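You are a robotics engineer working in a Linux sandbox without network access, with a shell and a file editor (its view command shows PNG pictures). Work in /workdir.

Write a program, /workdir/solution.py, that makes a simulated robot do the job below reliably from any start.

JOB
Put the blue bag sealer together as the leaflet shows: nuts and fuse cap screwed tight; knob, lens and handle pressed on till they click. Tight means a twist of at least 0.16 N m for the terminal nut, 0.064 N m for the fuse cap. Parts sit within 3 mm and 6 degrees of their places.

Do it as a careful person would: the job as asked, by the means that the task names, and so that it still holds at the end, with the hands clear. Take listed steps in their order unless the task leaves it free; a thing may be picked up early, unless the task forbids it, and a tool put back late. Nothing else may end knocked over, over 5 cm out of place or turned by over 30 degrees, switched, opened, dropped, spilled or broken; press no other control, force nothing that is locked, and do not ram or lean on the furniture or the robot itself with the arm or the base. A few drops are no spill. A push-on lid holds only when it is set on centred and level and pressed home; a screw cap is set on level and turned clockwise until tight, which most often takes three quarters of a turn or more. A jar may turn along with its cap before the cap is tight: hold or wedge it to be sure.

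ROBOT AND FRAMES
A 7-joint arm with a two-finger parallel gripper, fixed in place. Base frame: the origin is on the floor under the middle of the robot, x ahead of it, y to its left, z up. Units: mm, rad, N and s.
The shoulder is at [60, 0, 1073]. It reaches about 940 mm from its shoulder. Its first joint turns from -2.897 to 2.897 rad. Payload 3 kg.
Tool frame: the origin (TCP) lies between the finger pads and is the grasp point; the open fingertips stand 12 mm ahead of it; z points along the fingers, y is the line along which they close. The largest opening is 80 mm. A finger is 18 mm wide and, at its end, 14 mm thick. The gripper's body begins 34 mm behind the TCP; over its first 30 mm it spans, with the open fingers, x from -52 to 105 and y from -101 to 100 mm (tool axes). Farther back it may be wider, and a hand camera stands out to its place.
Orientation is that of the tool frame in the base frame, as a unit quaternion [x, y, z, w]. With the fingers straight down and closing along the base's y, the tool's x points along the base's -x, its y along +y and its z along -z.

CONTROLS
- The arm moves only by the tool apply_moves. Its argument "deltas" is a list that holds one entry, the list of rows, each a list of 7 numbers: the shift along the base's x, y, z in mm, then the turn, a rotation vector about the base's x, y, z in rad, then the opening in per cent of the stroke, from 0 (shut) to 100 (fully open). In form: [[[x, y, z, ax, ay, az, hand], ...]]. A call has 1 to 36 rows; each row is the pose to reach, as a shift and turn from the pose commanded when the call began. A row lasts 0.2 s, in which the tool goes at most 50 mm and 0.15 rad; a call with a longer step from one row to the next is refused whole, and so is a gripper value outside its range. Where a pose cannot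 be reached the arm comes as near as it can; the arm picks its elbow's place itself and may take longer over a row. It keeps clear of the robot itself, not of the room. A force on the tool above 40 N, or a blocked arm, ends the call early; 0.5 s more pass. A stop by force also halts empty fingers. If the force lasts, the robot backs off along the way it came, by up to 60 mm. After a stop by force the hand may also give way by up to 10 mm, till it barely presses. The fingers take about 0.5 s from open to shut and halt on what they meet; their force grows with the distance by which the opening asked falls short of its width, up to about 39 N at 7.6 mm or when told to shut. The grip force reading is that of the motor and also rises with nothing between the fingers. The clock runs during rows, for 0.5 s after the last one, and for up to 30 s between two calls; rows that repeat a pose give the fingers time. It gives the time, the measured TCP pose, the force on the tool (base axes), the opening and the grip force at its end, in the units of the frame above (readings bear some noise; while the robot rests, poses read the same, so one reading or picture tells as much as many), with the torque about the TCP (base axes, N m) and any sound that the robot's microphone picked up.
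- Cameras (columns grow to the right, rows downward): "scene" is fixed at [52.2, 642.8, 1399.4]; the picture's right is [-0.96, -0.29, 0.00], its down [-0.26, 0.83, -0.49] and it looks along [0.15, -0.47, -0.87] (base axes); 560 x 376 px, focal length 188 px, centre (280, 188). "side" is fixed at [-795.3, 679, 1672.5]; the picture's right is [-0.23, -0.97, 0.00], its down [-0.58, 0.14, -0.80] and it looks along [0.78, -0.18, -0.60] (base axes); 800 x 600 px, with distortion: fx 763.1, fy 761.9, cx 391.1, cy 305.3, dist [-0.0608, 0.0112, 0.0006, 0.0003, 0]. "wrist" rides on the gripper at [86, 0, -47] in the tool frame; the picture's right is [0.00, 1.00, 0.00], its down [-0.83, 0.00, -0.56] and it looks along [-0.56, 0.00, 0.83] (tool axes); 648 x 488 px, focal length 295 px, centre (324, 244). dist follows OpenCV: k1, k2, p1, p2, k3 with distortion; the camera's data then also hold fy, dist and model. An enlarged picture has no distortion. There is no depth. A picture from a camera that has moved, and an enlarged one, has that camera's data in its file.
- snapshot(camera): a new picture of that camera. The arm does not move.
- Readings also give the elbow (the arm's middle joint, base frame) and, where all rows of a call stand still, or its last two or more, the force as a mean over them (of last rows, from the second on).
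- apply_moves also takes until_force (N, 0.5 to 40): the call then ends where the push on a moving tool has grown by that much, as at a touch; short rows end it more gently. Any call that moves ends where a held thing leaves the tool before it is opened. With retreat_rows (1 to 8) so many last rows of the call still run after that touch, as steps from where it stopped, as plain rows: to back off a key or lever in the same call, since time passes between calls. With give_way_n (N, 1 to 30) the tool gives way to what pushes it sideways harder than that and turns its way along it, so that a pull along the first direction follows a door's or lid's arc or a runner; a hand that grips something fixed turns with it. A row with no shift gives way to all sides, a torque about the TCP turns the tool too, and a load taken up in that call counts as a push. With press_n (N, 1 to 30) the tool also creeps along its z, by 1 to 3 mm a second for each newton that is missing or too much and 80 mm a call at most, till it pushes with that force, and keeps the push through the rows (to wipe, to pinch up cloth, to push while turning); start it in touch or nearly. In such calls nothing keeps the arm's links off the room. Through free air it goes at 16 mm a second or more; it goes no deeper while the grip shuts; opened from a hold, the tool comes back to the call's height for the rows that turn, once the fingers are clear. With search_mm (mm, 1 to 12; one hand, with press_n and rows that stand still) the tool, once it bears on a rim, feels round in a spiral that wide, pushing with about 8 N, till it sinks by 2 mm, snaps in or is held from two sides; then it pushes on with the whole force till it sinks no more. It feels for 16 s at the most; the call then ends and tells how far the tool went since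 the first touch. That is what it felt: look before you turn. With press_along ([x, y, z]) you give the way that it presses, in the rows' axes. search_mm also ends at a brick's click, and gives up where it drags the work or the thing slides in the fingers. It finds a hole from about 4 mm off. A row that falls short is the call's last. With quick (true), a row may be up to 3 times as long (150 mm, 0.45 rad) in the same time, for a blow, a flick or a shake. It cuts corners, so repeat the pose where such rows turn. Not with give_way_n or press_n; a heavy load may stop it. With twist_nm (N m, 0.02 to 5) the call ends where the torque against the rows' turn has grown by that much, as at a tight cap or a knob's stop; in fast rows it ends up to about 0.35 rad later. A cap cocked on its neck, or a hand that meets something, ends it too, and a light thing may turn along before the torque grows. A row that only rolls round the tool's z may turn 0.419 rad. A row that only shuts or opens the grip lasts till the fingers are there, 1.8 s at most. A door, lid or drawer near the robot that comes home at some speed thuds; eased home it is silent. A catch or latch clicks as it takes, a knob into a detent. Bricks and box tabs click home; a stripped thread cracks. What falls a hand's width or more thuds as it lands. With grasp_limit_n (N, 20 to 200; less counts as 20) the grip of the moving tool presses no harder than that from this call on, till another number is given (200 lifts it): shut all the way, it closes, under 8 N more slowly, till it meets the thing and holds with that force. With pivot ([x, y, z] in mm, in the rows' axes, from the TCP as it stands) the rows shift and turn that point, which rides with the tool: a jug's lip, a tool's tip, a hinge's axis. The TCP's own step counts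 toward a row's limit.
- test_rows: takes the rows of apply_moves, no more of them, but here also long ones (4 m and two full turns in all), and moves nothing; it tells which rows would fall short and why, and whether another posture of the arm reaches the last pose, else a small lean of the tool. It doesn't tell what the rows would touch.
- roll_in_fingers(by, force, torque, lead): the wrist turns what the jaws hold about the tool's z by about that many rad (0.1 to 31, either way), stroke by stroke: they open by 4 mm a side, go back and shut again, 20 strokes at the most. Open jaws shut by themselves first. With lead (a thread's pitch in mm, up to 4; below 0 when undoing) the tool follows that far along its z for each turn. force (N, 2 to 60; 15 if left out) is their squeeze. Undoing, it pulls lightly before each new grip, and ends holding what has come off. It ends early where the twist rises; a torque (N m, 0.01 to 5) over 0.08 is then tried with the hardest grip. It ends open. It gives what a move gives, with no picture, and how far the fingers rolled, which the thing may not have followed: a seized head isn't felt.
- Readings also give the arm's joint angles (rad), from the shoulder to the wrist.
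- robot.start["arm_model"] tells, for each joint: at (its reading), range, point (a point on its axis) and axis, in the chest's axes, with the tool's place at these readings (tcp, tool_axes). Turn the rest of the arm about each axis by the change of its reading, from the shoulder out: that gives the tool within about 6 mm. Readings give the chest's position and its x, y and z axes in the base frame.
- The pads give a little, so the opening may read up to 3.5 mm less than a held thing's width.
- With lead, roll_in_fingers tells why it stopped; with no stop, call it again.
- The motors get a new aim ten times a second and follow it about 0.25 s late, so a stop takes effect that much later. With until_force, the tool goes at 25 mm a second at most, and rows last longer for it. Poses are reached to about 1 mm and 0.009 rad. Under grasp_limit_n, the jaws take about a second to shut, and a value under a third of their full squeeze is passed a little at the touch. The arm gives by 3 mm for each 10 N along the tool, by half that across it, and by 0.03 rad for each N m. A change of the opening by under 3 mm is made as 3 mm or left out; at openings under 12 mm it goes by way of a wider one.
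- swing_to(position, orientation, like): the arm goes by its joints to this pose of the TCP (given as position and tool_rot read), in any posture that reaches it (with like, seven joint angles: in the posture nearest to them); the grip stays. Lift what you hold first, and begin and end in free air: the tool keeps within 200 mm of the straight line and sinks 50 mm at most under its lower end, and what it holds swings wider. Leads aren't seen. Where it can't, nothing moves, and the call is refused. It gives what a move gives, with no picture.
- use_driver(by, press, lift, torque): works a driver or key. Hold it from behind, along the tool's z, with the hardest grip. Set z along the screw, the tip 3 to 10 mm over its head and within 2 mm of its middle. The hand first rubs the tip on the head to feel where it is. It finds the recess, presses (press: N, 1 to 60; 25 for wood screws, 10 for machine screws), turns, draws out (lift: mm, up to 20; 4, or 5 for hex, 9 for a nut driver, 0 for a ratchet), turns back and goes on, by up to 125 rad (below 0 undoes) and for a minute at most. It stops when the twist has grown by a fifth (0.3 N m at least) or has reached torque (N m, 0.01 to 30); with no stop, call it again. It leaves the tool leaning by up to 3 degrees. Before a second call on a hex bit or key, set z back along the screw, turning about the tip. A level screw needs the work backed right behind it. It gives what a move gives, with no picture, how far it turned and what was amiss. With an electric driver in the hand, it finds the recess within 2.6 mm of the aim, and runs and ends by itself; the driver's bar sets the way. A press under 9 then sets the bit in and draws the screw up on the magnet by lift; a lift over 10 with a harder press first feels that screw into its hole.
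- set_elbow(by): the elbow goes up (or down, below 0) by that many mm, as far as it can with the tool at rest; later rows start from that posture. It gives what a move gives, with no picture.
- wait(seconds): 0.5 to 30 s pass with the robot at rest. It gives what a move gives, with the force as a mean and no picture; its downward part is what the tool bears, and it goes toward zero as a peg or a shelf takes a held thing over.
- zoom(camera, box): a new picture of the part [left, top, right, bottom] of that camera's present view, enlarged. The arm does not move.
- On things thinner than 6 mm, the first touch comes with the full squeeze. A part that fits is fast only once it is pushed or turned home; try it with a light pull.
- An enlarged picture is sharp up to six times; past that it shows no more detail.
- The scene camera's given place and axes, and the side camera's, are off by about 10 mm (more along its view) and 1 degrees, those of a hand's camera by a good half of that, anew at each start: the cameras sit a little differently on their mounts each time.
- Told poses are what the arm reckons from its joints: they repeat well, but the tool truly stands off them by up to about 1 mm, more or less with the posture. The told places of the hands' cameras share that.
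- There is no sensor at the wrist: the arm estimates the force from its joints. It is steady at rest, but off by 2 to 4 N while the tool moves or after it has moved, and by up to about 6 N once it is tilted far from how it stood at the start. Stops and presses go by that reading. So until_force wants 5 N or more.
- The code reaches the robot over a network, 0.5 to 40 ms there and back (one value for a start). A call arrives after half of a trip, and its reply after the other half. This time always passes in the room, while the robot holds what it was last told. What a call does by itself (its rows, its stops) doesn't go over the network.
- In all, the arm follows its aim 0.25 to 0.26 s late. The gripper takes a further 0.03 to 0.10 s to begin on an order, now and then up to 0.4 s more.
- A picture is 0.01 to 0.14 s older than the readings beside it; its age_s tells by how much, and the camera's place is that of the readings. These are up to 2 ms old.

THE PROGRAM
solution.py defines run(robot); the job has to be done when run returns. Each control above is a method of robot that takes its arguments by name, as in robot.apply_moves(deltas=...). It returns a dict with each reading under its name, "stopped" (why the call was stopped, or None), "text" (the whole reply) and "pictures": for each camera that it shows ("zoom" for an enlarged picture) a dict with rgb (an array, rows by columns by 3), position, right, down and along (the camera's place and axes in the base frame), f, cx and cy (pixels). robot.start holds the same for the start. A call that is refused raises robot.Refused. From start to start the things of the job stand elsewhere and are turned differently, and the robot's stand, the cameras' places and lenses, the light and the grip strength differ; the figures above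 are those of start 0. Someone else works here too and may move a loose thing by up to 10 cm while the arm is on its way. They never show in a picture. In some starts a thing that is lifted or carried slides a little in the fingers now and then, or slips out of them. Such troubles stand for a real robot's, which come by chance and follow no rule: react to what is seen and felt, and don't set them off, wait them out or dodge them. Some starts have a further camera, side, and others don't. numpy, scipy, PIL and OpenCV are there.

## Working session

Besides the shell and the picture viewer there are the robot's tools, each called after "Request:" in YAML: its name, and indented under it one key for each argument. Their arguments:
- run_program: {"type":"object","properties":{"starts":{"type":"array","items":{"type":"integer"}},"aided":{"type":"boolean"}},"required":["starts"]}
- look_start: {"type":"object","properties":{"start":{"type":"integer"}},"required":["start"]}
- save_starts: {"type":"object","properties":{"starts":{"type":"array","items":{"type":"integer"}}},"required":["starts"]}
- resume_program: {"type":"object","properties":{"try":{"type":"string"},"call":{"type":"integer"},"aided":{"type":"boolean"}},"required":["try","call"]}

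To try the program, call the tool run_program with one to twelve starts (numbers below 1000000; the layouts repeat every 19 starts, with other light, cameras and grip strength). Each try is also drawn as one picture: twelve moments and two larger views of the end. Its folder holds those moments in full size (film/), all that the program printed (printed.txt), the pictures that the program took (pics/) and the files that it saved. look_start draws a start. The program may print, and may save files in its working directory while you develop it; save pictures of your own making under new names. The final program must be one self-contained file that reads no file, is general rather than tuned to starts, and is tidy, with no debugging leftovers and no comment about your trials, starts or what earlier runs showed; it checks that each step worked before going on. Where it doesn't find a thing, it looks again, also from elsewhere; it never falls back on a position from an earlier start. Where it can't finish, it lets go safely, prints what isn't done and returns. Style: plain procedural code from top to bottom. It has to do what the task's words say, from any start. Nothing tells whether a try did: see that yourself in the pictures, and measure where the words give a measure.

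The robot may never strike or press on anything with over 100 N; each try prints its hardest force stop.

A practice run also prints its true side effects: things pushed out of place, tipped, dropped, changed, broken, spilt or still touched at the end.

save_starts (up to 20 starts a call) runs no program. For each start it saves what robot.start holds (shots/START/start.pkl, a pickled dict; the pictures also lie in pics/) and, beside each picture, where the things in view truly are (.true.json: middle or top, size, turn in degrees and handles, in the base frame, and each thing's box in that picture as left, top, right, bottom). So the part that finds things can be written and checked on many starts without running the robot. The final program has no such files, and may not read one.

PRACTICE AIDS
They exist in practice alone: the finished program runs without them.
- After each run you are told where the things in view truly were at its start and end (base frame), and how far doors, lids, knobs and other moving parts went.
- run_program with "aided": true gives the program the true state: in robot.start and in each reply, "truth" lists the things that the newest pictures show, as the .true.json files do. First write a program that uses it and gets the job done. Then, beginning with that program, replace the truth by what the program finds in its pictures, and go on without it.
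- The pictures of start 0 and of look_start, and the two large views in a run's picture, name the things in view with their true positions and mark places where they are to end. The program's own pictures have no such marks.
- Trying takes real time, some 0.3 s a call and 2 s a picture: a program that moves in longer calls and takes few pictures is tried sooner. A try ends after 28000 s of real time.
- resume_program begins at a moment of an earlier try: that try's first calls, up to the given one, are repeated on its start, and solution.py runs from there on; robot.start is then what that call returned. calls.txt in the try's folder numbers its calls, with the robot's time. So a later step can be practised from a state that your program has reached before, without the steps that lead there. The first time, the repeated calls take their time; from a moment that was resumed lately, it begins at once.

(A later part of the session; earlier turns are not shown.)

```bash
cd /workdir && cat src/50_survey.py src/55_grips.py
```

```text
# ---------------------------------------------------------------- surveying the counter

SURE = 0.42

# Spots in the case's frame to look at, each with the hand's turn and pitch and the camera's distance.
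OVERVIEW = [(340, -80, 0.0, 0.3, 270), (280, -70, 0.9, 0.1, 290), (90, 40, 1.5, 0.3, 330), (60, -80, -0.7, 0.2, 290),
            (-20, -70, 0.0, 0.0, 290), (-150, 10, 1.5, 0.3, 330), (-370, -70, 1.0, 0.25, 290), (-320, -70, 0.0, 0.2, 290)]

# Where in the case's frame things are looked for first, how high they lie, and how far they may be turned.
STRIP_TRAY = (((-560, -240), (-170, 120)), 12, 0.3)
FRONT = (((-250, -240), (250, -50)), 0, 0.5)
KNOB_TRAY = (((140, -240), (520, 120)), 3, np.pi)
HOMES = {"bar": STRIP_TRAY, "element": STRIP_TRAY, "cover": STRIP_TRAY, "rail": STRIP_TRAY, "arm": FRONT,
         "nut": KNOB_TRAY, "stand": KNOB_TRAY, "fuse": KNOB_TRAY, "cap": KNOB_TRAY, "knob": KNOB_TRAY,
         "lens": KNOB_TRAY, "handle": KNOB_TRAY, "pin": (KNOB_TRAY[0], 18, 0.5),
         "tray": (KNOB_TRAY[0], 0, 0.5), "rack": (STRIP_TRAY[0], 0, 0.3)}


def named(job, name):
    return next(thing for thing in job["things"] if thing["name"] == name)


def find_case(job):
    """Sweeps the camera round the robot until it sees the case; returns the views taken."""
    first = azimuth_of(tool_pose(job)[:3, 3])
    way = 0.35 if first < 0.45 else -0.35
    views, points = [], np.zeros((0, 3))
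    for step in (0, 1, 2, 3, 4, 1.5, -1, -2, -3):
        azimuth = np.clip(first + step * way, -2.5, 2.5)
        move(job, hand_pose(SHOULDER + (380 * np.cos(azimuth), 380 * np.sin(azimuth), -30), azimuth))
        views.append(take_view(job))
        if len(views) < 2:
            continue
        job["mount"] = mount_by_fingers(views, job["told_mount"])
        set_mount(views, job["mount"])
        points = np.vstack([points, matched_points(*views[-2:])])
        height = counter_height(points)
        if height is None:
            continue
        frame = level_pose((*SHOULDER[:2], height), azimuth - np.pi / 2)
        T, sure = find("case", views[-3:], frame, ((-600, 200), (600, 900)), np.pi / 2)
        if sure > 0.55:
            job["case"] = T
            return views
    raise Trouble("the sealer's case is not in sight")


def look_at(job, x, y, z, turn, pitch, distance):
    """A view of a spot in the case's frame, from the front turned by that much."""
    target, heading = apply(job["case"], (x, y, z)), yaw_of(job["case"]) + np.pi / 2 + turn
    for extra in (0.0, 0.15, 0.3, -0.15, -0.3):
        T = viewpoint(job, target, heading, pitch + extra, distance)
        if within_reach(T):
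            break
    travel(job, clear_height(job, T, STROKE, obstacles(job, None)))
    return take_view(job)


def look_over_counter(job, spots):
    """Takes views of the spots, beginning at the nearer end of their row."""
    here = apply(inverse(job["case"]), tool_pose(job)[:3, 3])
    if abs(spots[0][0] - here[0]) > abs(spots[-1][0] - here[0]):
        spots = spots[::-1]
    return [look_at(job, x, y, 0, *rest) for x, y, *rest in spots]


def spot_loose_things(job, views):
    """Looks for everything that is not fitted yet where it usually lies; the fuse stands in its stand."""
    loose = [thing for thing in job["things"] if not thing["done"]]
    for thing in loose:
        thing["pose"] = None
    for thing in loose:
        area, height, turn_range = HOMES[thing["name"]]
        doubts = [(place, 0.12) for place in thing["missed"]]
        doubts += [(T[:3, 3], 1.0) for name, T in other_things(job, thing) if name == thing["name"]]
        if thing["name"] == "fuse" and thing["last"] is None and named(job, "stand")["pose"] is not None:
            thing["pose"] = named(job, "stand")["pose"].copy()
            continue
        T, sure = find(thing["name"], views, raised(job["case"], height), area, turn_range, doubts)
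        thing["pose"] = T if sure > SURE else None


def survey(job):
    """Finds the case, settles the camera's mount and the counter's height, and finds the loose parts."""
    high_views = find_case(job)
    views = look_over_counter(job, OVERVIEW)
    matches = counter_matches(views, job["case"], np.array([-600, -240]), (560, 80))
    if len(matches) > 40:
        job["mount"], job["case"][2, 3] = mount_by_counter(views, matches, job["mount"], job["case"][2, 3])
    set_mount(views + high_views, job["mount"])
    job["case"], _ = pin_down("case", job["case"], facing(views, job["case"], 3), (6, 6, 0), 0.02)
    marks = [matched_points(a, b) for a, b in zip(high_views + views, (high_views + views)[1:])]
    job["backdrop"] = apply(job["case"], backdrop_points(apply(inverse(job["case"]), np.vstack(marks))))
    job["overview"] = views
    spot_loose_things(job, views)


def fitted_shapes(job):
    return [(SHAPES[part["name"]], part["pose"]) for part in job["parts"] if part["done"]]


def set_case(job, T):
    """Gives the case, and the parts that are fitted to it, a new pose."""
    for part in job["parts"]:
        if part["done"]:
            part["pose"] = T @ inverse(job["case"]) @ part["pose"]
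    job["case"] = T


def see_case(job, view, others=()):
    """Corrects the pose of the case, which slides easily; returns whether it shows in the view."""
    shape, screens = SHAPES["case"], fitted_shapes(job) + list(others)
    turns = np.outer(np.linspace(-0.06, 0.06, 13), (0, 0, 1))
    T, share = fit_near_or_far(shape, job["case"], scan(shape, job["case"], [view], (12, 12, 0), 1.5, turns, screens),
                               view, (1, 1, 0.5, 0.0005, 0.0005, 0.003), screens)
    if share > 0.44:
        set_case(job, T)
    return share > 0.44


def look_for_case(job):
    """Finds the case again after it has been moved."""
    for turn in (0.0, 0.5):
        views = look_over_counter(job, [(60, -40, turn - 0.6, 0.2, 320), (-40, -40, turn + 0.3, 0.1, 320)])
        T, sure = find("case", views, job["case"], ((-330, -250), (330, 250)), np.pi / 2)
        if sure > 0.4:
            set_case(job, T)
            return
    raise Trouble("the sealer's case is not in sight")


def look_again(job):
    """Takes the views of the first survey once more, beginning at the nearer end of their row."""
    views, here = [], tool_pose(job)[:3, 3]
    first, last = (np.linalg.norm(job["overview"][end]["tool"][:3, 3] - here) for end in (0, -1))
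    for before in job["overview"][::1 if first < last else -1]:
        travel(job, before["tool"])
        views.append(take_view(job))
    return views


def hunt_round(job, part, views, spot, radius):
    """The best pose for the part within the radius of a spot in the case's frame, and how sure that is."""
    others = [(name, T) for name, T in other_things(job, part)
              if len(around(apply(inverse(job["case"]) @ T, BODIES[name]), spot, radius + face_size(part["name"]) + 40))]
    points = np.vstack([job["backdrop"]] + [apply(T, BODIES[name]) for name, T in others])
    return hunt(part["name"], views, job["case"], points, [(SHAPES[name], T) for name, T in others], spot[:2], radius,
                [(place, 0.12) for place in part["missed"]])


def look_round(job, spot, distance):
    """Three views of a spot in the case's frame, from different sides."""
    views = [look_at(job, *spot, turn, pitch, distance) for turn, pitch in ((1.1, 0.3), (0.2, 0.1), (-0.8, 0.35))]
    if np.hypot(*spot[:2]) < 200 and distance > 250:
        see_case(job, views[1])
    return views


def confirm(job, part, T, sure):
    """Looks closely at what may be the part, to tell how it lies; returns whether it is the part."""
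    if sure < 0.6 * SURE:
        return False
    spot = apply(inverse(job["case"]) @ T, MIDDLES[part["name"]])
    views = look_round(job, spot, 190 + 0.5 * face_size(part["name"]))
    T, sure = hunt_round(job, part, views, spot, 12 + 0.15 * face_size(part["name"]))
    if sure > SURE:
        part["pose"] = T
    else:
        part["missed"].append(T[:3, 3])
    return sure > SURE


def look_for(job, part):
    """Looks for a part that is not where it was thought to be: round where it last was, then all over the counter."""
    job["opening"] = 100.0
    if part["last"] is not None:
        spot = apply(inverse(job["case"]), part["last"]) * (1, 1, 0)
        views = look_round(job, spot, 340)
        for radius in (70, 170, 170):
            if confirm(job, part, *hunt_round(job, part, views, spot, radius)):
                return
    for turn in (0.0, -0.5):
        views = look_over_counter(job, [(x, y, own + turn, *rest) for x, y, own, *rest in OVERVIEW]) if turn else look_again(job)
        if not see_case(job, facing(views, job["case"], 1)[0]):
            look_for_case(job)
        spot_loose_things(job, views)
        if part["pose"] is not None:
            return
        found = [hunt_round(job, part, facing(views, job["case"] @ pose(spot), 3), spot, 170)
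                 for spot in grid_of(np.arange(-480, 481, 240), (-130, 80), [0])]
        if any(confirm(job, part, *candidate) for candidate in sorted(found, key=lambda candidate: -candidate[1])[:3]):
            return
    raise Trouble(f"the {part['label']} is not in sight")


# ---------------------------------------------------------------- choosing a grip

# How each part is gripped: its width there, the TCP's place in its frame, how far the fingertips then reach down
# its sides, and the places along it between which the grip may shift.
GRIPS = {
    "bar": (22, (30, 0, 14), 6, (-90, 90)), "element": (6, (80, 0, 8.3), 4.7, (-90, 90)),
    "cover": (28.4, (30, 0, 10), 11.7, (-80, 80)), "rail": (13, (30, 0, 15), 6, (-70, 70)),
    "arm": (36, (20, 0, 31), 15, (10, 30)), "nut": (23, (0, 0, 15.5), 9.5, None), "fuse": (6.2, (0, 0, 32), 12, None),
    "cap": (23.3, (0, 0, 22), 14, None), "knob": (25, (0, 0, 15), 9, None), "lens": (17, (0, 0, 15), 7, None),
    "pin": (16, (0, -3, 3), 9, None), "handle": (46, (0, 0, 17), 11, None),
}
ROOM = 10.0
PIVOT = pose((0, 0, 7))
LEANS, PITCHES = (0, -0.08, -0.16, -0.24, 0.12, 0.24), (-0.53, -0.3, 0, 0.3, 0.6, 0.9)
ROLLS = {roll: pose(turn=(roll, 0, 0)) for roll in (0, -0.12, 0.12, -0.22, 0.22, -0.32, 0.32)}
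ATTITUDES = np.array([hand_pose((0, 0, 0), 0, pitch) @ pose(turn=(roll, 0, 0))
                      for pitch, roll in grid_of(np.arange(-16, 25), np.arange(-28, 29)) * 0.05])
HEADROOM = np.array([-lowest_point(attitude, 30) for attitude in ATTITUDES])


def slant_of(name, up):
    """How far a part is from lying as it does in the sealer, given the vertical in its own frame."""
    if name == "pin":
        return np.arcsin(np.clip(np.abs(up[..., 1]), 0, 1))
    return np.arccos(np.clip(np.abs(up[..., 2]) if name in REVERSIBLE else up[..., 2], -1, 1))


def symmetries(name):
    """The motions after which a part is the same."""
    turns = [level_pose((0, 0, 0), turn) for turn in np.arange(0, 6.2, PERIODS[name] or np.pi / 12)]
    return turns + [flipped(name, T) for T in turns if name in REVERSIBLE]


def pinches(name):
    """The places to pinch a part: a cost, the hand's pose in the part's frame, the width and the fingertips' reach."""
    width, place, overlap, span = GRIPS[name]
    if span:
        return [(0.05 * abs(along - place[0]), hand_pose((along, 0, place[2]), np.pi), width, overlap)
                for along in np.arange(span[0], span[1] + 1, 10)]
    if name == "pin":
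        return [(0, hand_pose(place, np.pi / 2), width, overlap), (8, hand_pose(place, -np.pi / 2), width, overlap)]
    if name == "handle":
        return [(0, hand_pose(place, 0), width, overlap), (5, hand_pose(place, np.pi / 2), 72, overlap)]
    return [(0.4 * lower, hand_pose(place - lower * UP, 0), width, overlap + lower)
            for lower in ((0, 5, 10) if name == "fuse" else (0,))]


def side_pinches(name):
    """Further places to pinch a part that has to be tipped over."""
    width, _, overlap, span = GRIPS[name]
    if name == "pin":
        return [(0, pose(turn=(-np.pi / 2, 0, 0)) @ hand_pose((0, 0, 62), heading), 6, 10) for heading in (1.57, -1.57)]
    if not span or name == "element":
        return []
    low, high = 15 * (name == "arm"), FACES[name][1]
    sides = [(np.pi / 2, width, high - low), (-np.pi / 2, width, high - low), (np.pi, high - low, width)]
    return [(0.05 * abs(along), pose((along, 0, (low + high) / 2), (turn, 0, 0))
             @ hand_pose((0, 0, depth / 2 + FINGERTIP - min(overlap, 8)), heading), across, min(overlap, 8))
            for along in np.arange(-span[1], span[1] + 1, 20) for turn, depth, across in sides for heading in (0, np.pi)]


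def pinch_variants(name, overlap, leans):
    """Ways to lean and shift the hand on a pinch: a cost, the lean, the change of pose and how deep the pads bite."""
    contact, variants = np.outer(np.arange(FINGERTIP - overlap, 20), UP), []
    for lean, lift, aside in grid_of(leans, np.arange(0, 11, 1 if name == "fuse" else 2), (0,) if PERIODS[name] else (0, -3, 3)):
        change = PIVOT @ pose(turn=(0, lean, 0)) @ inverse(PIVOT) @ pose((aside, 0, -lift))
        x, _, z = apply(inverse(change), contact).T
        variants.append((1.5 * lift + 0.8 * abs(aside), lean, change, np.minimum(9 - np.abs(x), FINGERTIP - z).max()))
    return [variant for variant in variants if variant[3] > 1.4]


def grip_choices(job, part, places, most_lean, price):
    """The ways to grip the part, the cheapest first: a cost, the hand's pose in the part's frame, the part's pose
    in the hand once the fingers have shut and squared it, and its width. Price tells the cost of the latter pose."""
    name, usual, choices = part["name"], yaw_of(job["case"]) + np.pi / 2 + 0.4, []
    for cost, pinch, width, overlap in places:
        for same in symmetries(name):
            hand = part["pose"] @ same @ pinch
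            plumb = np.arctan2(-hand[2, 0], -hand[2, 2])
            leans = [lean for lean in np.r_[LEANS, wrap(plumb + np.array(PITCHES))]
                     if abs(lean) <= most_lean and -0.6 < wrap(lean - plumb) < 1 and abs(hand[2, 1]) < 0.6]
            for extra, lean, change, bite in pinch_variants(name, overlap, leans):
                held = inverse(pinch @ change)
                extra += cost + price(held) + 1.5 * abs(wrap(heading_of(hand) - usual)) + 4 * abs(wrap(lean - plumb))
                choices += [(extra + 35 * abs(roll) + 4 * max(0, 4 - bite + abs(roll) * width / 2),
                             same @ pinch @ change @ rolled, held, width) for roll, rolled in ROLLS.items()
                            if not roll or abs(lean) < 0.3 and bite - abs(roll) * width / 2 > 2]
    return sorted(choices, key=lambda choice: choice[0])


def best_attitude(name, held, slant):
    """The cost of letting a part go so that it comes to lie better than at that slant, and the hand's attitude for it."""
    tipping = np.arctan2(*np.ptp(BODIES[name][:, 1:], axis=0))
    limit = (tipping if slant < np.pi - tipping else np.pi - tipping) - 0.15
    ups = ATTITUDES[:, 2, :3] @ held[:3, :3]
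    slants = slant_of(name, ups)
    costs = 25 * slants + 200 * (slants > limit) + HEADROOM + 300 * np.abs(ups[:, 0]) * (name in LONG)
    return costs.min(), ATTITUDES[costs.argmin()]


def seat_for(job, part, held):
    """The part's seat, turned in the way that suits the hand best among those that fit."""
    seat = job["case"] @ part["seat"]
    period = PERIODS[part["name"]]
    turn = wrap(yaw_of(job["case"]) + part["heading"] + part["swing"] - heading_of(seat @ inverse(held)))
    return seat @ pose(turn=(0, 0, period * np.round(turn / period) if period else turn))


def crowding(job, hand, width, points):
    """The cost of the hand coming close to things; it is high where it would touch them."""
    opening = min(STROKE, width + ROOM)
    if not within_reach(hand) or lowest_point(hand, opening) < job["case"][2, 3] + 0.3:
        return np.inf
    gap = clearance(hand, opening, points, width - 4)
    return 2 * max(0.0, 3 - gap) + 60 * (gap < 0.3)


def crowding_at_seat(job, part, held, width, points):
    """The cost of the hand coming close to things at the seat, and the swing from its usual heading that helps most."""
    costs = []
    for swing in np.arange(-4, 5) * np.pi / 6 if held[2, 2] > -0.9 and not PERIODS[part["name"]] else [0.0]:
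        hand = raised(seat_for(job, dict(part, swing=swing), held) @ inverse(held), stop_distance(part, held) + 0.5)
        depth = np.clip(-0.2 - clearance(hand, width + 6, points, width - 4), 0, 4) if within_reach(hand) else np.inf
        costs.append((20 * depth + abs(swing), swing))
    return min(costs)


def choose_grip(job, part):
    """The best way to grip the part: the hand's pose in the part's frame ("hand"), the part's pose in the hand
    ("held"), its width, whether it can go straight to its seat or has to be set down first, and the swing there."""
    name, points, best = part["name"], obstacles(job, part), {"cost": np.inf}
    here, there = (around(points, T[:3, 3], 215 if name in LONG else 170) for T in (part["pose"], job["case"] @ part["seat"]))
    slant, free_lean = slant_of(name, part["pose"][2, :3]), 0.3 if name in (*LONG, "pin") else np.pi
    plans = [(True, pinches(name), min(free_lean, 1.25 if name == "fuse" else 0.5), lambda held: 22 * np.arccos(-held[2, 2])),
             (False, pinches(name) + side_pinches(name), free_lean, lambda held: 20 + best_attitude(name, held, slant)[0])]
    for direct, *plan in plans:
        for cost, hand, held, width in grip_choices(job, part, *plan) if best["cost"] > 35 else []:
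            if cost > best["cost"]:
                break
            cost += crowding(job, part["pose"] @ hand, width, here)
            extra, swing = crowding_at_seat(job, part, held, width, there) if direct and cost < best["cost"] else (0, 0.0)
            if cost + extra < best["cost"]:
                best = {"cost": cost + extra, "hand": hand, "held": held, "width": width, "direct": direct, "swing": swing}
    if "hand" not in best:
        raise Trouble(f"the {part['label']} is out of reach")
    return best
```

```bash
cd /workdir && cat src/60_fetch.py src/70_fitting.py src/80_main.py
```

```text
# ---------------------------------------------------------------- fetching a part and setting it down

def screens_for(job, part):
    """The shapes that may hide some of the part."""
    stand = named(job, "stand")["pose"]
    screens = [(SHAPES["case"], job["case"])] + fitted_shapes(job)
    return screens + ([(SHAPES["stand"], stand)] if part["name"] == "fuse" and stand is not None else [])


def lose(part, place):
    """Notes that the part has to be looked for, round that place first."""
    part["pose"], part["last"] = None, place


def look_closely(job, part, views):
    """Takes one more view of a loose part and corrects its pose; returns whether it is still there."""
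    views.append(take_view(job))
    T, sure = pin_down(part["name"], part["pose"], views, (6, 6, 2), screens=screens_for(job, part))
    _, still = pin_down(part["name"], T, views[-1:], (0, 0, 0), 0.0, screens_for(job, part))
    if min(sure, still) < 0.8 * SURE:
        part["missed"].append(part["pose"][:3, 3])
        lose(part, part["pose"][:3, 3])
        return False
    part["pose"] = T
    return True


def look_from_above(job, part, hand, height, views):
    """Looks at the part with the open hand upright, that far over its pose; returns whether the part is there."""
    above = hand_pose(hand[:3, 3] + height * UP, heading_of(hand))
    above = above if within_reach(above) else raised(hand, height)
    job["opening"] = 100.0
    travel(job, clear_height(job, above, STROKE, obstacles(job, None)))
    return look_closely(job, part, views)


def feel_way(job, target, pace):
    """Goes to the target until the hand touches something; returns how far short of it the hand stays."""
    for _ in range(2):
        move(job, target, pace=pace, until_force=TOUCH)
        short = np.linalg.norm(tool_pose(job)[:3, 3] - target[:3, 3])
        if short < 1.5:
            break
    return short


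def let_go(job):
    set_opening(job, job["reading"]["width"] + 8)
    back = backed(tool_pose(job), 22)
    move(job, back, raised(back, 23), pace=10)
    set_opening(job, STROKE)
    job["held"] = None


def holding(job):
    return job["held"] is not None and job["reading"]["width"] > job["width"] - 2.5


def close_in(job, hand, opening):
    """Brings the fingers round a part; returns whether nothing was in their way."""
    job["opening"] = 100 * opening / STROKE
    near = clear_height(job, backed(hand, 28), opening, obstacles(job, None), MARGIN / 2)
    if near[2, 2] > -0.95:
        travel(job, near)
    else:
        move(job, near, pace=8)
    return feel_way(job, hand, 5) < 3.5


def grip_part(job, part):
    """Looks at the part on the way down and takes hold of it. Returns whether it is in the fingers."""
    views = []
    if not look_from_above(job, part, part["pose"] @ choose_grip(job, part)["hand"], 135, views):
        return False
    grip = choose_grip(job, part)
    if not look_from_above(job, part, part["pose"] @ grip["hand"], 45, views):
        return False
    hand, width, opening = part["pose"] @ grip["hand"], grip["width"], min(STROKE, grip["width"] + ROOM)
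    part.update(home=part["home"] if "home" in part else part["pose"], direct=grip["direct"], swing=grip["swing"])
    if close_in(job, hand, opening):
        shut = set_opening(job, 0, grasp_limit_n=200)
        if width - 4.5 < shut < width + 0.6 + 20 * abs((grip["held"] @ grip["hand"])[2, 1]):
            job["held"], job["width"] = grip["held"], min(shut, width)
            job["held"][[0, 2], 3] += (inverse(tool_pose(job)) @ hand)[[0, 2], 3]
            return True
    if job["reading"]["width"] > width:
        job["bumps"].append(apply(tool_pose(job), grid_of((-6, 6), (-opening / 2 - 7, opening / 2 + 7), [FINGERTIP])))
    job["opening"] = 100 * opening / STROKE
    let_go(job)
    return False


def see_held(job, part, view):
    """Corrects where the part sits in the fingers, in which it may have slid; returns whether it shows there."""
    name, start, screens = part["name"], view["tool"] @ job["held"], screens_for(job, part)
    closing = np.abs(job["held"][1, :3]) > 0.7
    freedom = np.r_[np.where(closing, 0.3, 1.0), np.where(closing, 0.02, 0.004) * telling_turns(name)]
    if not PERIODS[name]:
        freedom = np.array([1, 1, 0.5, 0.005, 0.005, 0])
    tilts = np.outer(np.linspace(-0.24, 0.24, 17), (0, 1, 0))
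    slid = scan(SHAPES[name], start, [view], (3 * (name in LONG), 0, 9), 1.0, tilts, screens, view["tool"])
    T, share = fit_near_or_far(SHAPES[name], start, slid, view, freedom, screens, 0.8)
    if share > 0.35:
        job["held"] = inverse(view["tool"]) @ T
    return share > 0.25 and holding(job)


def lift(job, part):
    """Lifts the gripped part clear; returns whether it has come along."""
    move(job, clear_with_load(job, part, tool_pose(job), obstacles(job, part)), pace=6)
    return see_held(job, part, take_view(job))


def set_down(job, part):
    """Sets the held part down where it first lay, as nearly the right way up as the hand can turn it."""
    name, home, points = part["name"], part["home"], obstacles(job, part)
    attitude = best_attitude(name, job["held"], slant_of(name, part["pose"][2, :3]))[1]
    choices = []
    for turn in np.arange(0, 6.2, np.pi if name in LONG else np.pi / 8):
        hand = level_pose((0, 0, 0), yaw_of(home) - yaw_of(attitude @ job["held"]) + turn) @ attitude
        place = apply(home, MIDDLES[name]) - apply(hand @ job["held"], MIDDLES[name])
        place[2] = apply(home, BODIES[name])[:, 2].min() - apply(hand @ job["held"], BODIES[name])[:, 2].min()
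        hand = clear_height(job, shifted(hand, place), job["width"] + ROOM, points, 1.0)
        choices.append((hand[2, 3] + 2 * abs(wrist_angle(hand) - wrist_angle(tool_pose(job))) + 500 * (not within_reach(hand)), hand))
    hand = min(choices, key=lambda choice: choice[0])[1]
    if transport(job, part, hand):
        feel_way(job, hand, 3)


def give_up_hold(job, part):
    """Sets the part down if it is still in the fingers, and lets go."""
    if holding(job):
        set_down(job, part)
    lose(part, apply(tool_pose(job) @ job["held"], MIDDLES[part["name"]]))
    let_go(job)


# ---------------------------------------------------------------- fitting a part

FORWARD = np.array([0.0, -1.0, 0.0])
ALONG, ACROSS = np.pi, np.pi / 2

# The side that each part comes from, its distance from its seat where it is lined up, and how near it has to come
# to where the hand stops to have found its way in.
APPROACHES = {
    "bar": (UP, 24, 3), "element": (UP, 17, 2.5), "nut": (UP, 14, 8.5), "cover": (UP, 13, 3),
    "rail": (UP, 16, 2), "fuse": (UP, 22, 4.5), "cap": (UP, 29, 5.5), "knob": (UP, 15, 6.5),
    "lens": (UP, 14, 6.5), "arm": (UP, 45, 3.5), "pin": (FORWARD, 61, 2), "handle": (UP, 14, 4.5),
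}

# How low over a part's seat the fingertips can go; the part settles the rest of the way when it is let go.
FLOORS = {"bar": 0.8, "element": 1.0, "cover": 0.0, "rail": 10.6, "fuse": 18.6}

# The arm hides the case below it, so the case is looked at from beside the arm's seat.
ARM_LOOKOUT = np.array([0.0, -70.0, 0.0])

# Threads: their pitch and the twist that they are turned to, a little over the one asked for.
THREADS = {"nut": (1.0, 0.19), "cap": (1.5, 0.085)}
CLICKING = ("knob", "lens", "handle")


def stop_distance(part, held):
    """How far from its seat the held part is where the hand stops."""
    tips = apply(inverse(held), grid_of((-8, 8), [0], [FINGERTIP]))
    return max(-0.5, FLOORS.get(part["name"], -np.inf) - tips[:, 2].min())


def hand_for(job, part, offset):
    """The hand's pose that has the held part at the offset from its seat (in the case's axes)."""
    return shifted(seat_for(job, part, job["held"]), job["case"][:3, :3] @ offset) @ inverse(job["held"])


def off_seat(job, part, T):
    """How far a pose of the part is from its seat, in the case's axes."""
    return apply(inverse(job["case"] @ part["seat"]), T[:3, 3])


def see_work(job, part):
    """Looks at the held part and at the case; returns whether the case shows."""
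    view = take_view(job)
    see_held(job, part, view)
    in_hand = [(SHAPES[part["name"]], view["tool"] @ job["held"])]
    case = see_case(job, view, in_hand)
    if part["name"] == "handle" and case:
        arm = named(job, "arm")
        arm["pose"], _ = fit(SHAPES["arm"], arm["pose"], [view], (0.3, 1, 0.3, 0.001, 0.001, 0.007), screens=in_hand)
    return case


def seat_shift(job, part):
    """How far the tab for the handle stands off its place, since the arm has some play on its pin."""
    if part["name"] != "handle":
        return np.zeros(3)
    return off_seat(job, part, named(job, "arm")["pose"] @ pose((TAB_X, 0, 0))) * (1, 1, 0)


def gap_between(name, first, second):
    """The greatest distance between like points of a part in two poses."""
    return np.linalg.norm(apply(first, BODIES[name]) - apply(second, BODIES[name]), axis=1).max()


def line_up(job, part, offset):
    """Brings the held part, by sight, to the offset from its seat. Returns whether it is still held."""
    for _ in range(4):
        move(job, hand_for(job, part, offset + seat_shift(job, part)), pace=10, until_force=2 * TOUCH)
        if not holding(job):
            return False
        if part["name"] == "arm":
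            see_held(job, part, take_view(job))
        else:
            see_work(job, part)
        wanted = hand_for(job, part, offset + seat_shift(job, part))
        if gap_between(part["name"], tool_pose(job) @ job["held"], wanted @ job["held"]) < 1.0:
            break
    return holding(job)


def carry(job, part):
    """Carries the lifted part to above its seat. Returns whether it is still held."""
    side, hover, _ = APPROACHES[part["name"]]
    for _ in range(3):
        if not transport(job, part, hand_for(job, part, side * hover + ARM_LOOKOUT * (part["name"] == "arm"))):
            return False
        if see_work(job, part) or not holding(job):
            return holding(job)
        look_for_case(job)
    raise Trouble("the sealer's case does not show clearly")


def weave_arm_in(job, part):
    """Lowers the arm's hinge end into the bracket while swaying it from side to side, since the fit is close."""
    heights = np.arange(43, 32, -0.5)
    sways = 1.6 * np.sin(np.arange(len(heights)) * np.pi / 3)
    follow(job, [hand_for(job, part, (0, sway, height)) for sway, height in zip(sways, heights)], until_force=2 * TOUCH)


def set_on(job, part):
    """Lines the held part up and feels it into its place. Returns whether it went in."""
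    side, hover, inside = APPROACHES[part["name"]]
    across = np.array([(1, 0, 0), np.cross(side, (1, 0, 0))])
    for dither in np.array([(0, 0), (0, 0), (0, 0.8), (0, -0.8), (0.8, 0), (-0.8, 0)]) @ across:
        if not line_up(job, part, side * hover + dither):
            return False
        if part["name"] == "arm":
            weave_arm_in(job, part)
        stop = stop_distance(part, job["held"])
        feel_way(job, hand_for(job, part, side * stop + dither + seat_shift(job, part)), 2.5)
        see_held(job, part, take_view(job))
        if not holding(job) or off_seat(job, part, tool_pose(job) @ job["held"]) @ side < stop + inside:
            return holding(job)
    move(job, hand_for(job, part, side * hover), pace=10)
    return False


def see_at_seat(job, part):
    """Looks for the part on or just over its seat. Returns how far it is from sitting right, in mm."""
    view, shape = take_view(job), SHAPES[part["name"]]
    if not see_case(job, view, [(shape, job["case"] @ part["seat"])]):
        return None
    seat, screens = job["case"] @ part["seat"], screens_for(job, part)
    tilts = np.outer(np.linspace(-0.12, 0.12, 13), (0, 1, 0))
    perched = scan(shape, raised(seat, 8), [view], (6, 6, 10), 1.5, tilts, screens)
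    T, share = fit_near_or_far(shape, seat, perched, view, (2, 2, 2, 0.01, 0.02, 0.02 * bool(PERIODS[part["name"]])), screens)
    if share * min(1.0, colour_share(part["name"], T, [view]) / 0.2) < (0.3 if FACES[part["name"]][0] == "black" else 0.45):
        lose(part, seat[:3, 3])
        return np.inf
    part["pose"] = T
    return gap_between(part["name"], T, seat)


def wring(job, part):
    """Gives the part two last strokes with a hard grip, which end with the fingers slipping on it."""
    start = hand_pose(tool_pose(job)[:3, 3], yaw_of(job["case"]) + np.pi / 2 + 0.9)
    for _ in range(2):
        move(job, start)
        set_opening(job, 0, grasp_limit_n=38)
        stay(job, 3)
        move(job, start @ pose(turn=(0, 0, 1.5)), turn_pace=0.1)
        set_opening(job, GRIPS[part["name"]][0] + ROOM, grasp_limit_n=200)


def screw_tight(job, part):
    """Turns the part down its thread. Returns whether it is down and has stood the twist twice."""
    pitch, twist = THREADS[part["name"]]
    wrung = False
    for _ in range(7):
        rolled = command(job, "roll_in_fingers", by=3.0 if wrung else 5 * np.pi, force=20, torque=twist, lead=pitch)
        job["opening"] = 100 * rolled["width"] / STROKE
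        move(job, hand_pose(tool_pose(job)[:3, 3], yaw_of(job["case"]) + np.pi / 2 + 0.3))
        if see_at_seat(job, part) is None or part["pose"] is None or not on_its_post(job, part):
            return False
        height = max(0.0, off_seat(job, part, part["pose"])[2])
        place = apply(job["case"] @ part["seat"], np.add(GRIPS[part["name"]][1], height * UP))
        move(job, hand_pose(place, heading_of(tool_pose(job))), pace=3, until_force=TOUCH)
        if height < 1.2 and (rolled["stopped"] or wrung):
            wring(job, part)
            if wrung:
                return True
            wrung = True
    return False


def push_till_click(job, forces):
    """Pushes down with each of the forces in turn; returns whether a click was heard."""
    start = tool_pose(job)
    for force in forces:
        move(job, raised(tool_pose(job), -3 - 0.3 * force), pace=0.6, until_force=force)
        clicked = any(word in job["reading"]["text"] for word in ("snap", "click"))
        move(job, start, pace=3)
        if clicked:
            return True
    return False


def press_home(job, part):
    """Presses the part on, first in the fingers and then with their tips. Returns whether it clicked."""
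    top = apply(tool_pose(job) @ job["held"], (0, 0, FACES[part["name"]][1]))
    clicked = push_till_click(job, (16, 25))
    if not clicked:
        let_go(job)
        set_opening(job, 0)
        feel_way(job, hand_pose(top + (FINGERTIP - 3) * UP, heading_of(tool_pose(job))), 3)
        clicked = push_till_click(job, (25, 34))
    elif part["name"] == "handle":
        for _ in range(2):
            see_work(job, part)
            move(job, hand_for(job, part, 0.5 * UP), pace=1, until_force=TOUCH)
    return clicked


def inspect(job, part):
    """Looks down at the part's seat with open fingers; returns whether the part sits there."""
    for _ in range(2):
        heading, height = (ACROSS, 90) if part["name"] == "arm" else (part["heading"], 50)
        place = apply(job["case"] @ part["seat"], GRIPS[part["name"]][1]) + height * UP
        travel(job, hand_pose(place, yaw_of(job["case"]) + heading))
        gap = see_at_seat(job, part)
        if gap is not None:
            return gap < 2.6
        look_for_case(job)
    raise Trouble("the sealer's case does not show clearly")


def on_its_post(job, part):
    """Whether a part that is screwed or pressed on stands where only that is left to do."""
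    x, y, z = off_seat(job, part, part["pose"]) - seat_shift(job, part)
    return part["name"] in (*THREADS, *CLICKING) and np.hypot(x, y) < 3 and z < APPROACHES[part["name"]][2] + 0.5


def fit_part(job, part):
    """Fetches the part and fits it, trying again when it is lost or does not sit right."""
    fast, job["bumps"] = part["name"] not in (*THREADS, *CLICKING), []
    for _ in range(10):
        if part["pose"] is None:
            look_for(job, part)
        if not grip_part(job, part):
            continue
        if on_its_post(job, part) or lift(job, part) and part["direct"] and carry(job, part) and set_on(job, part):
            if not fast and tool_pose(job)[2, 2] < -0.998:
                fast = screw_tight(job, part) if part["name"] in THREADS else press_home(job, part)
            let_go(job)
        else:
            give_up_hold(job, part)
            if np.hypot(*off_seat(job, part, pose(part["last"]))[:2]) > 30:
                continue
        if inspect(job, part) and fast:
            part["done"] = True
            return
    raise Trouble(f"the {part['label']} does not sit right")


# ---------------------------------------------------------------- the job

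# The leaflet's steps: the part, its name in words, its seat in the case's frame and the hand's heading there.
STEPS = [
    ("bar", "insulating bar", (STRIP_X, STRIP_Y, DECK), ALONG),
    ("element", "heating element", (STRIP_X, STRIP_Y, DECK + 8), ALONG),
    ("nut", "terminal nut by the hinge", (STUD_X[0], STRIP_Y, DECK + 9), ACROSS),
    ("nut", "terminal nut at the free end", (STUD_X[1], STRIP_Y, DECK + 9), ACROSS),
    ("cover", "strip cover", (STRIP_X, STRIP_Y, DECK + 1), ALONG),
    ("rail", "back clamp rail", (STRIP_X, RAIL_Y[0] + 0.5, DECK), ALONG),
    ("rail", "front clamp rail", (STRIP_X, RAIL_Y[1] - 0.5, DECK), ALONG),
    ("fuse", "fuse", (FUSE_X, CONTROL_Y, DECK), ACROSS),
    ("cap", "fuse cap", (FUSE_X, CONTROL_Y, DECK + 8.5), ACROSS),
    ("knob", "timer knob", (TIMER_X, CONTROL_Y, DECK + 2), ACROSS),
    ("lens", "lamp lens", (LAMP_X, CONTROL_Y, DECK + 1.5), ACROSS),
    ("arm", "pressure arm", (0, STRIP_Y, HINGE_Z - 25), ALONG),
    ("pin", "hinge pin", (HINGE_X, STRIP_Y - 30.2, HINGE_Z), ACROSS),
    ("handle", "handle", (TAB_X, STRIP_Y, HINGE_Z + 10), ALONG),
]


def new_job(robot):
    job = {"robot": robot, "reading": robot.start, "opening": 100.0, "case": None, "held": None,
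           "bumps": [], "backdrop": np.zeros((0, 3))}
    job["mount"] = job["told_mount"] = inverse(tool_pose(job)) @ told_camera(robot.start["pictures"]["wrist"])
    job["parts"] = [{"name": name, "label": label, "seat": pose(seat), "heading": heading}
                    for name, label, seat, heading in STEPS]
    job["things"] = [{"name": name} for name in ("tray", "rack", "stand")] + job["parts"]
    for thing in job["things"]:
        thing.update(pose=None, last=None, done=False, missed=[])
    return job


def clear_away(job):
    """Puts back what is still held and lifts the hand clear."""
    if job["held"] is not None:
        give_up_hold(job, next(part for part in job["parts"] if not part["done"]))
    if job["case"] is not None:
        move(job, at_height(job, tool_pose(job), TRAVEL_HEIGHT + 60))


def run(robot):
    job = new_job(robot)
    try:
        survey(job)
        for part in job["parts"]:
            fit_part(job, part)
    except (Trouble, robot.Refused) as trouble:
        print(f"Stopped: {trouble}.")
    clear_away(job)
    missing = [part["label"] for part in job["parts"] if not part["done"]]
    print("Not fitted: " + ", ".join(missing) + "." if missing else "The sealer is put together.")
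```

```bash
cd /workdir && cat dev/common.py dev/skip.py rep.py show.py ed.py; cat scratch/t_grip.py
```

```text
# ======== DEV ========
import pickle,time,os,sys,traceback,re
np.set_printoptions(suppress=True,linewidth=200,precision=1)
NAME={'blue sealer case':'case','insulating bar':'bar','heating element':'element','clamp rail':'rail','strip cover':'cover','ceramic fuse':'fuse','blue pressure arm':'arm','hinge pin':'pin','terminal nut':'nut','fuse cap':'cap','timer knob':'knob','lamp lens':'lens','arm handle':'handle','knob tray':'tray'}
DEV=dict(n=0,views=[],fits=[],job=None,truth=None,log=open('dev.txt','w'),base=0,t0=time.time())
def say(*a,**k): print(*a,file=DEV['log'],flush=True,**k)
class Spy:
    def __init__(s,r): s.r=r; s.start=r.start; s.Refused=r.Refused
    def __getattr__(s,k):
        f=getattr(s.r,k)
        def g(**a):
            o=f(**a); DEV['n']+=1
            if DEV['n']>1400 or time.time()-DEV['t0']>DEV.get('limit',2400): raise RuntimeError('dev guard')
            if o.get('truth') is not None: DEV['truth']=o['truth']
            if k not in('snapshot','zoom'):
                opt={x:y for x,y in a.items() if x!='deltas'}
                txt=[l for l in o['text'].split('\n') if not l.split(':')[0].strip() in('t','position','tool_rot','wrist_force','ft_torque','width','finger_force','joint angles','elbow','mean force','chest position','chest axes',"joints allow a turn about the tool's z of",'truth','','stops so far')]
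                if k!='apply_moves' or o['stopped'] or txt or DEV.get('all'):
                    j=DEV['job']; p=apply(inverse(j['case']),o['position']) if j and j.get('case') is not None and 'position' in o else ''
                    t=' '.join(txt).replace("the force on the tool changed by as much as was asked; the commanded pose now lies on the row's line, as far along as the tool got",'touch')
                    say('  #%d'%DEV['n'],k[:5],opt,p,'F',o.get('wrist_force'),'w',o.get('width'),'|',t[:420])
            return o
        return g
_take=take_view
def take_view(job):
    v=_take(job); v['n']=DEV['n']; DEV['last']=v
    w={k:x for k,x in v.items() if k not in('tones','colours','free','rgb')}; w['rgb']=cv2.imencode('.jpg',v['rgb'],[1,95,cv2.IMWRITE_JPEG_SAMPLING_FACTOR,cv2.IMWRITE_JPEG_SAMPLING_FACTOR_444])[1].tobytes(); w['truth']=DEV['truth']; DEV['views'].append(w)
    return v
_fit=fit
def fit(shape,start,views,*a,**k):
    T,q=_fit(shape,start,views,*a,**k)
    nm=[n for n in SHAPES if SHAPES[n] is shape]
    DEV['fits'].append((nm[0] if nm else '?',T,q,[v['n'] for v in views],[([n for n in SHAPES if SHAPES[n] is s][0],P) for s,P in k.get('screens',())],sys._getframe(3 if sys._getframe(1).f_code.co_name=='<listcomp>' else 1).f_code.co_name))
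    return T,q
def rel(T,ref):
    if T is None or ref is None: return 'None'
    D=inverse(ref)@T; return '%s %s'%(D[:3,3],(turn_of(D)*1000).round(0).astype(int))
def shares(k): return ' '.join('%.2f'%f[2] for f in DEV['fits'][k:])
def truth(job,*names):
    tr=DEV['truth']
    if tr is None: return
    for t in tr:
        if NAME.get(t['name']) in names:
            say('   TRUE',t['name'],apply(inverse(job['case']),t['centre']),'yaw',round(t['yaw']-np.degrees(yaw_of(job['case']))),'tilt',t['tilt'],np.array(t['foot_top_z'])-702)
def save_state(job,tag):
    if not os.path.exists('overview.pkl'): pickle.dump([{k:x for k,x in v.items() if k not in('tones','colours','free')} for v in job['overview']],open('overview.pkl','wb'))
    pickle.dump({k:v for k,v in job.items() if k not in('robot','reading','overview')},open('state_%s.pkl'%tag,'wb')); say('== state',tag,'after call',DEV['n'],'t',job['reading']['t'],'real',int(time.time()-DEV['t0']))
def dump():
    pickle.dump(dict(views=DEV['views'],fits=DEV['fits'],job={k:v for k,v in DEV['job'].items() if k not in('robot','reading','overview')}),open('log.pkl','wb'))
def resume(robot,path,call=0):
    robot=Spy(robot); job=pickle.load(open('/workdir/runs/'+path,'rb')); job.update(robot=robot,reading=robot.start); DEV['job']=job; DEV['n']=call
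    job['overview']=pickle.load(open('/workdir/runs/'+path.split('/')[0]+'/overview.pkl','rb'))
    for v in job['overview']: v.update(tones=tones_of(v['rgb']),colours=colours_of(v['rgb']))
    set_mount(job['overview'],job['mount']); return job
def wrapf(name,before=None,after=None):
    f=globals()[name]
    def g(job,*a,**k):
        c=before(job,*a) if before else None
        k0=len(DEV['fits']); r=f(job,*a,**k)
        if after: after(job,r,c,k0,*a)
        return r
    globals()[name]=g
wrapf('see_held',lambda j,*a:j['held'].copy(),lambda j,r,c,k,p,v:say('   held#%d'%v['n'],r,shares(k),rel(j['held'],c),'w',j['reading']['width']))
wrapf('see_case',lambda j,*a:j['case'].copy(),lambda j,r,c,k,v,*a:say('   case#%d'%v['n'],r,shares(k),rel(j['case'],c)))
wrapf('look_closely',lambda j,p,v:p['pose'].copy(),lambda j,r,c,k,p,v:say('   look#%d'%v[-1]['n'],r,shares(k),rel(p['pose'],c),'at',rel(p['pose'],j['case'])))
wrapf('grip_part',None,lambda j,r,c,k,p:say('  grip',r,'w',j['reading']['width'],'force',j['reading']['finger_force'],'at',rel(tool_pose(j),j['case']).split(']')[0],'heading %.2f'%wrap(heading_of(tool_pose(j))-yaw_of(j['case'])),'wrist %.2f'%wrist_angle(tool_pose(j))))
wrapf('inspect',None,lambda j,r,c,k,p:(say('  INSPECT',p['name'],r,shares(k),rel(p['pose'],j['case']@p['seat'])),truth(j,p['name'])))
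wrapf('see_at_seat',None,lambda j,r,c,k,p:say('   seat#%d'%DEV['n'],None if r is None else round(r,1),shares(k),rel(p['pose'],j['case']@p['seat'])))
def grip_text(j,p,r):
    h=p['pose']@r['hand']; o=min(80,r['width']+ROOM)
    return '%s %s cost %.0f lean/roll %.2f %.2f pitch %.2f head %.2f swing %.1f gap %.1f low %.1f'%(r['hand'][:3,3],'direct' if r['direct'] else '!! REGRASP',r['cost'],np.arctan2(r['held'][0,2],-r['held'][2,2]),np.arcsin((r['held']@r['hand'])[2,1]),np.arcsin(h[2,0]),wrap(heading_of(h)-yaw_of(j['case'])),r['swing'],clearance(h,o,obstacles(j,p),r['width']-4),lowest_point(h,o)-j['case'][2,3])
wrapf('choose_grip',lambda j,p:time.time(),lambda j,r,c,k,p:say('   choice',grip_text(j,p,r),'%.1fs'%(time.time()-c)))
wrapf('hunt_round',lambda j,*a:time.time(),lambda j,r,c,k,p,v,s,rad:say('   hunt',[x['n'] for x in v],s,int(rad),'-> %.2f'%r[1],rel(r[0],j['case']),'slant %.2f'%slant_of(p['name'],r[0][2,:3]),'%.1fs'%(time.time()-c)))
wrapf('set_down',None,lambda j,r,c,k,p:say('  !! SET_DOWN at',apply(inverse(j['case']),tool_pose(j)[:3,3]),'hand z',tool_pose(j)[2,:3].round(2).tolist(),'slant %.2f'%slant_of(p['name'],(tool_pose(j)@j['held'])[2,:3]),'low %.1f'%(apply(tool_pose(j)@j['held'],BODIES[p['name']])[:,2].min()-j['case'][2,3])))
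wrapf('transport',lambda j,p,t:time.time(),lambda j,r,c,k,p,t:say('   transport',r,apply(inverse(j['case']),tool_pose(j)[:3,3]),'%.1fs'%(time.time()-c)))
wrapf('set_on',None,lambda j,r,c,k,p:say('  set_on',r,off_seat(j,p,tool_pose(j)@j['held'])))
wrapf('look_for',lambda j,p:say('  !! LOOK_FOR',p['label']),lambda j,r,c,k,p:(say('  found',rel(p['pose'],j['case'])),truth(j,p['name'])))
wrapf('look_for_case',lambda j:say('  !! LOOK_FOR_CASE'))
wrapf('spot_loose_things',None,lambda j,r,c,k,v:say('  spotted',[(t['name'],None if t['pose'] is None else (*apply(inverse(j['case']),t['pose'][:3,3]).round().astype(int).tolist(),round(float(wrap(yaw_of(t['pose'])-yaw_of(j['case']))),2))) for t in j['things'] if not t['done']]))
wrapf('fit_part',lambda j,p:(save_state(j,str([q is p for q in j['parts']].index(True))),say('##',p['label'])))
_new=new_job
def new_job(robot):
    DEV['job']=_new(Spy(robot)); return DEV['job']
_run=run
def run(robot):
    try: _run(robot)
    except Exception: say(traceback.format_exc()); raise
    finally: dump()

def run(robot):
    job=new_job(robot); groups=[0,0,0,0,0,0,0,1,1,2,3,4,4,4]; dead=set()
    try:
        survey(job)
        for g,part in zip(groups,job['parts']):
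            if g in dead: continue
            try: fit_part(job,part)
            except Trouble as t:
                say('TROUBLE',t); print('TROUBLE',t); dead.add(g)
                if job['held'] is not None: give_up_hold(job,part)
        clear_away(job); say('END',[p['label'] for p in job['parts'] if not p['done']],'real',int(time.time()-DEV['t0']))
    except Exception: say(traceback.format_exc())
    finally: dump()
import sys,re,glob
# usage: rep.py RUN  -> only the unusual lines of each start
for d in sorted(glob.glob('/workdir/runs/%s_start*'%sys.argv[1]),key=lambda d:int(d.split('start')[-1])):
    try: L=open(d+'/dev.txt').read().split('\n')
    except: print(d,'no log'); continue
    print('=====',d.split('/')[-1]); head=None; out=[]; show=0
    for l in L:
        if l.startswith('## '): head=l[3:]; continue
        odd=re.search(r'!!|False|left the|passed its limit|out of reach|TROUBLE|END|Error|blocked|thud|crack|TURN|NUDGE',l) and 'case#' not in l and 'grip False' not in l or (show and ('TRUE' in l or 'found' in l))
        m=re.match(r'\s+held#\d+ True \S+ \S+ \[([^\]]*)\] \[([^\]]*)\]',l)
        if m and (max(abs(float(x)) for x in m[1].split())>2.2 or max(abs(float(x)) for x in m[2].split())>40): odd=True
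        if 'grip False' in l: odd=True
        if 'LOOK_FOR ' in l or 'INSPECT' in l and 'False' in l: show=1
        elif 'TRUE' not in l and 'found' not in l and 'spotted' not in l and 'case#' not in l and 'search' not in l: show=0
        if odd:
            l=re.sub(r'\s+',' ',l).replace('; the commanded pose is now the measured one','').replace("{'until_force': 8.0}",'uf')
            out.append((head,l[:125]))
    last=None; n=0; cap=int(sys.argv[2]) if len(sys.argv)>2 else 7
    for h,l in out:
        if h!=last: n=0; print(' ##',h); last=h
        n+=1
        if n<=cap or 'END' in l or 'TROUBLE' in l: print('  ',l)
import sys,pickle,cv2,numpy as np,glob
exec(''.join(open(f).read() for f in sorted(glob.glob('/workdir/src/*.py'))))
from mont import mont
def load(run):
    L=pickle.load(open('/workdir/runs/%s/log.pkl'%run,'rb')); V={}
    for v in L['views']:
        v['rgb']=cv2.imdecode(np.frombuffer(v['rgb'],np.uint8),1); V[v['n']]=v
    L['V']=V; return L
def full(L,n):
    v=L['V'][n]
    if 'tones' not in v:
        v['tones']=tones_of(v['rgb']); v['colours']=colours_of(v['rgb']); set_mount([v],L['job']['mount'])
    return v
def draw(v,items,crop=None,size=640):
    pts=[seen_edges(v,SHAPES[n],T,1.0,sc)['pixels'] for n,T,sc in items]
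    H,W=v['rgb'].shape[:2]; x0,y0,x1,y1=0,0,W,H
    if crop and len(pts) and len(pts[-1]):
        c=(pts[-1].min(0)+pts[-1].max(0))/2; h=max(45,(pts[-1].max(0)-pts[-1].min(0)).max()/2+15)
        x0,y0=int(max(0,c[0]-h*1.33)),int(max(0,c[1]-h)); x1,y1=int(min(W,c[0]+h*1.33)),int(min(H,c[1]+h))
    s=min(size/(x1-x0),size*.753/(y1-y0)); im=cv2.resize(v['rgb'][y0:y1,x0:x1],None,fx=s,fy=s,interpolation=cv2.INTER_CUBIC)
    for k,p in enumerate(pts):
        for q in (p+.5-(x0,y0))*s: cv2.circle(im,(int(q[0]),int(q[1])),0 if s<1.5 else 1,[(0,255,0),(255,0,255),(255,255,0),(0,255,255)][k%4],-1)
    cv2.putText(im,str(v['n']),(5,18),0,.6,(255,255,0),2); return im
if __name__=='__main__':
    L=load(sys.argv[1]); out=[]
    for a in sys.argv[2:]:
        n,*nm=a.split(':'); v=full(L,int(n))
        F=[f for f in L['fits'] if f[3][-1]==int(n) and f[0]!='?' and (not nm or f[0]==nm[0])][-3:]
        print(n,[(f[0],round(f[2],2),f[5]) for f in F])
        out.append(draw(v,[(f[0],f[1],[(SHAPES[s],P) for s,P in f[4]]) for f in F],bool(nm)))
    mont(out,cols=2)
def sub(path, old, new):
    s=open(path).read(); assert s.count(old)==1,(path,old,s.count(old)); open(path,'w').write(s.replace(old,new))
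def between(path, a, b, new):
    s=open(path).read(); i=s.index(a); j=s.index(b,i) if b else len(s); open(path,'w').write(s[:i]+new+s[j:])
import sys,pickle,time,glob
exec(''.join(open(f).read() for f in sorted(glob.glob('/workdir/src/*.py'))))
np.set_printoptions(suppress=True,precision=1,linewidth=200)
def state(run,k):
    j=pickle.load(open('/workdir/runs/%s/state_%d.pkl'%(run,k),'rb')); j['bumps']=[]
    for t in j['things']: t.setdefault('last',None)
    return j
def tell(j,p,tag=''):
    t=time.time()
    try: r=choose_grip(j,p)
    except Trouble as e: print(p['name'],tag,e,'%.1fs'%(time.time()-t)); return
    s=''
    if not r['direct']:
        c,a=best_attitude(p['name'],r['held'],slant_of(p['name'],p['pose'][2,:3])); s='att %.2f %.2f slant %.2f'%(np.arctan2(a[2,0],-a[0,0]),np.arctan2(-a[2,1],-a[2,2]),slant_of(p['name'],(a@r['held'])[2,:3]))
    print(p['name'],tag,grip_text(j,p,r),s,'%.1fs'%(time.time()-t))
def grip_text(j,p,r):
    h=p['pose']@r['hand']; o=min(80,r['width']+ROOM)
    return '%s %s cost %.0f lean/roll %.2f %.2f pitch %.2f head %.2f swing %.1f gap %.1f low %.1f'%(r['hand'][:3,3],'direct' if r['direct'] else '!! REGRASP',r['cost'],np.arctan2(r['held'][0,2],-r['held'][2,2]),np.arcsin((r['held']@r['hand'])[2,1]),np.arcsin(h[2,0]),wrap(heading_of(h)-yaw_of(j['case'])),r['swing'],clearance(h,o,obstacles(j,p),r['width']-4),lowest_point(h,o)-j['case'][2,3])
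if __name__=='__main__':
  run=sys.argv[1]
  for k in range(13):
    j=state(run,k); p=j['parts'][k]; tell(j,p)
    if len(sys.argv)>2:
      for rest,_ in RESTS[p['name']][1:]:
        for spot,yaw in (((-200,-150),0.3),((250,-100),1.2)):
          heights=height_map(apply(inverse(j['case']),obstacles(j,p)),3)
          p['pose']=righted(p['name'],j['case']@resting_poses(p['name'],rest,yaw,np.array([spot],float),heights)[0]); tell(j,p,'  rest %s'%(np.round(rest,1)))
```

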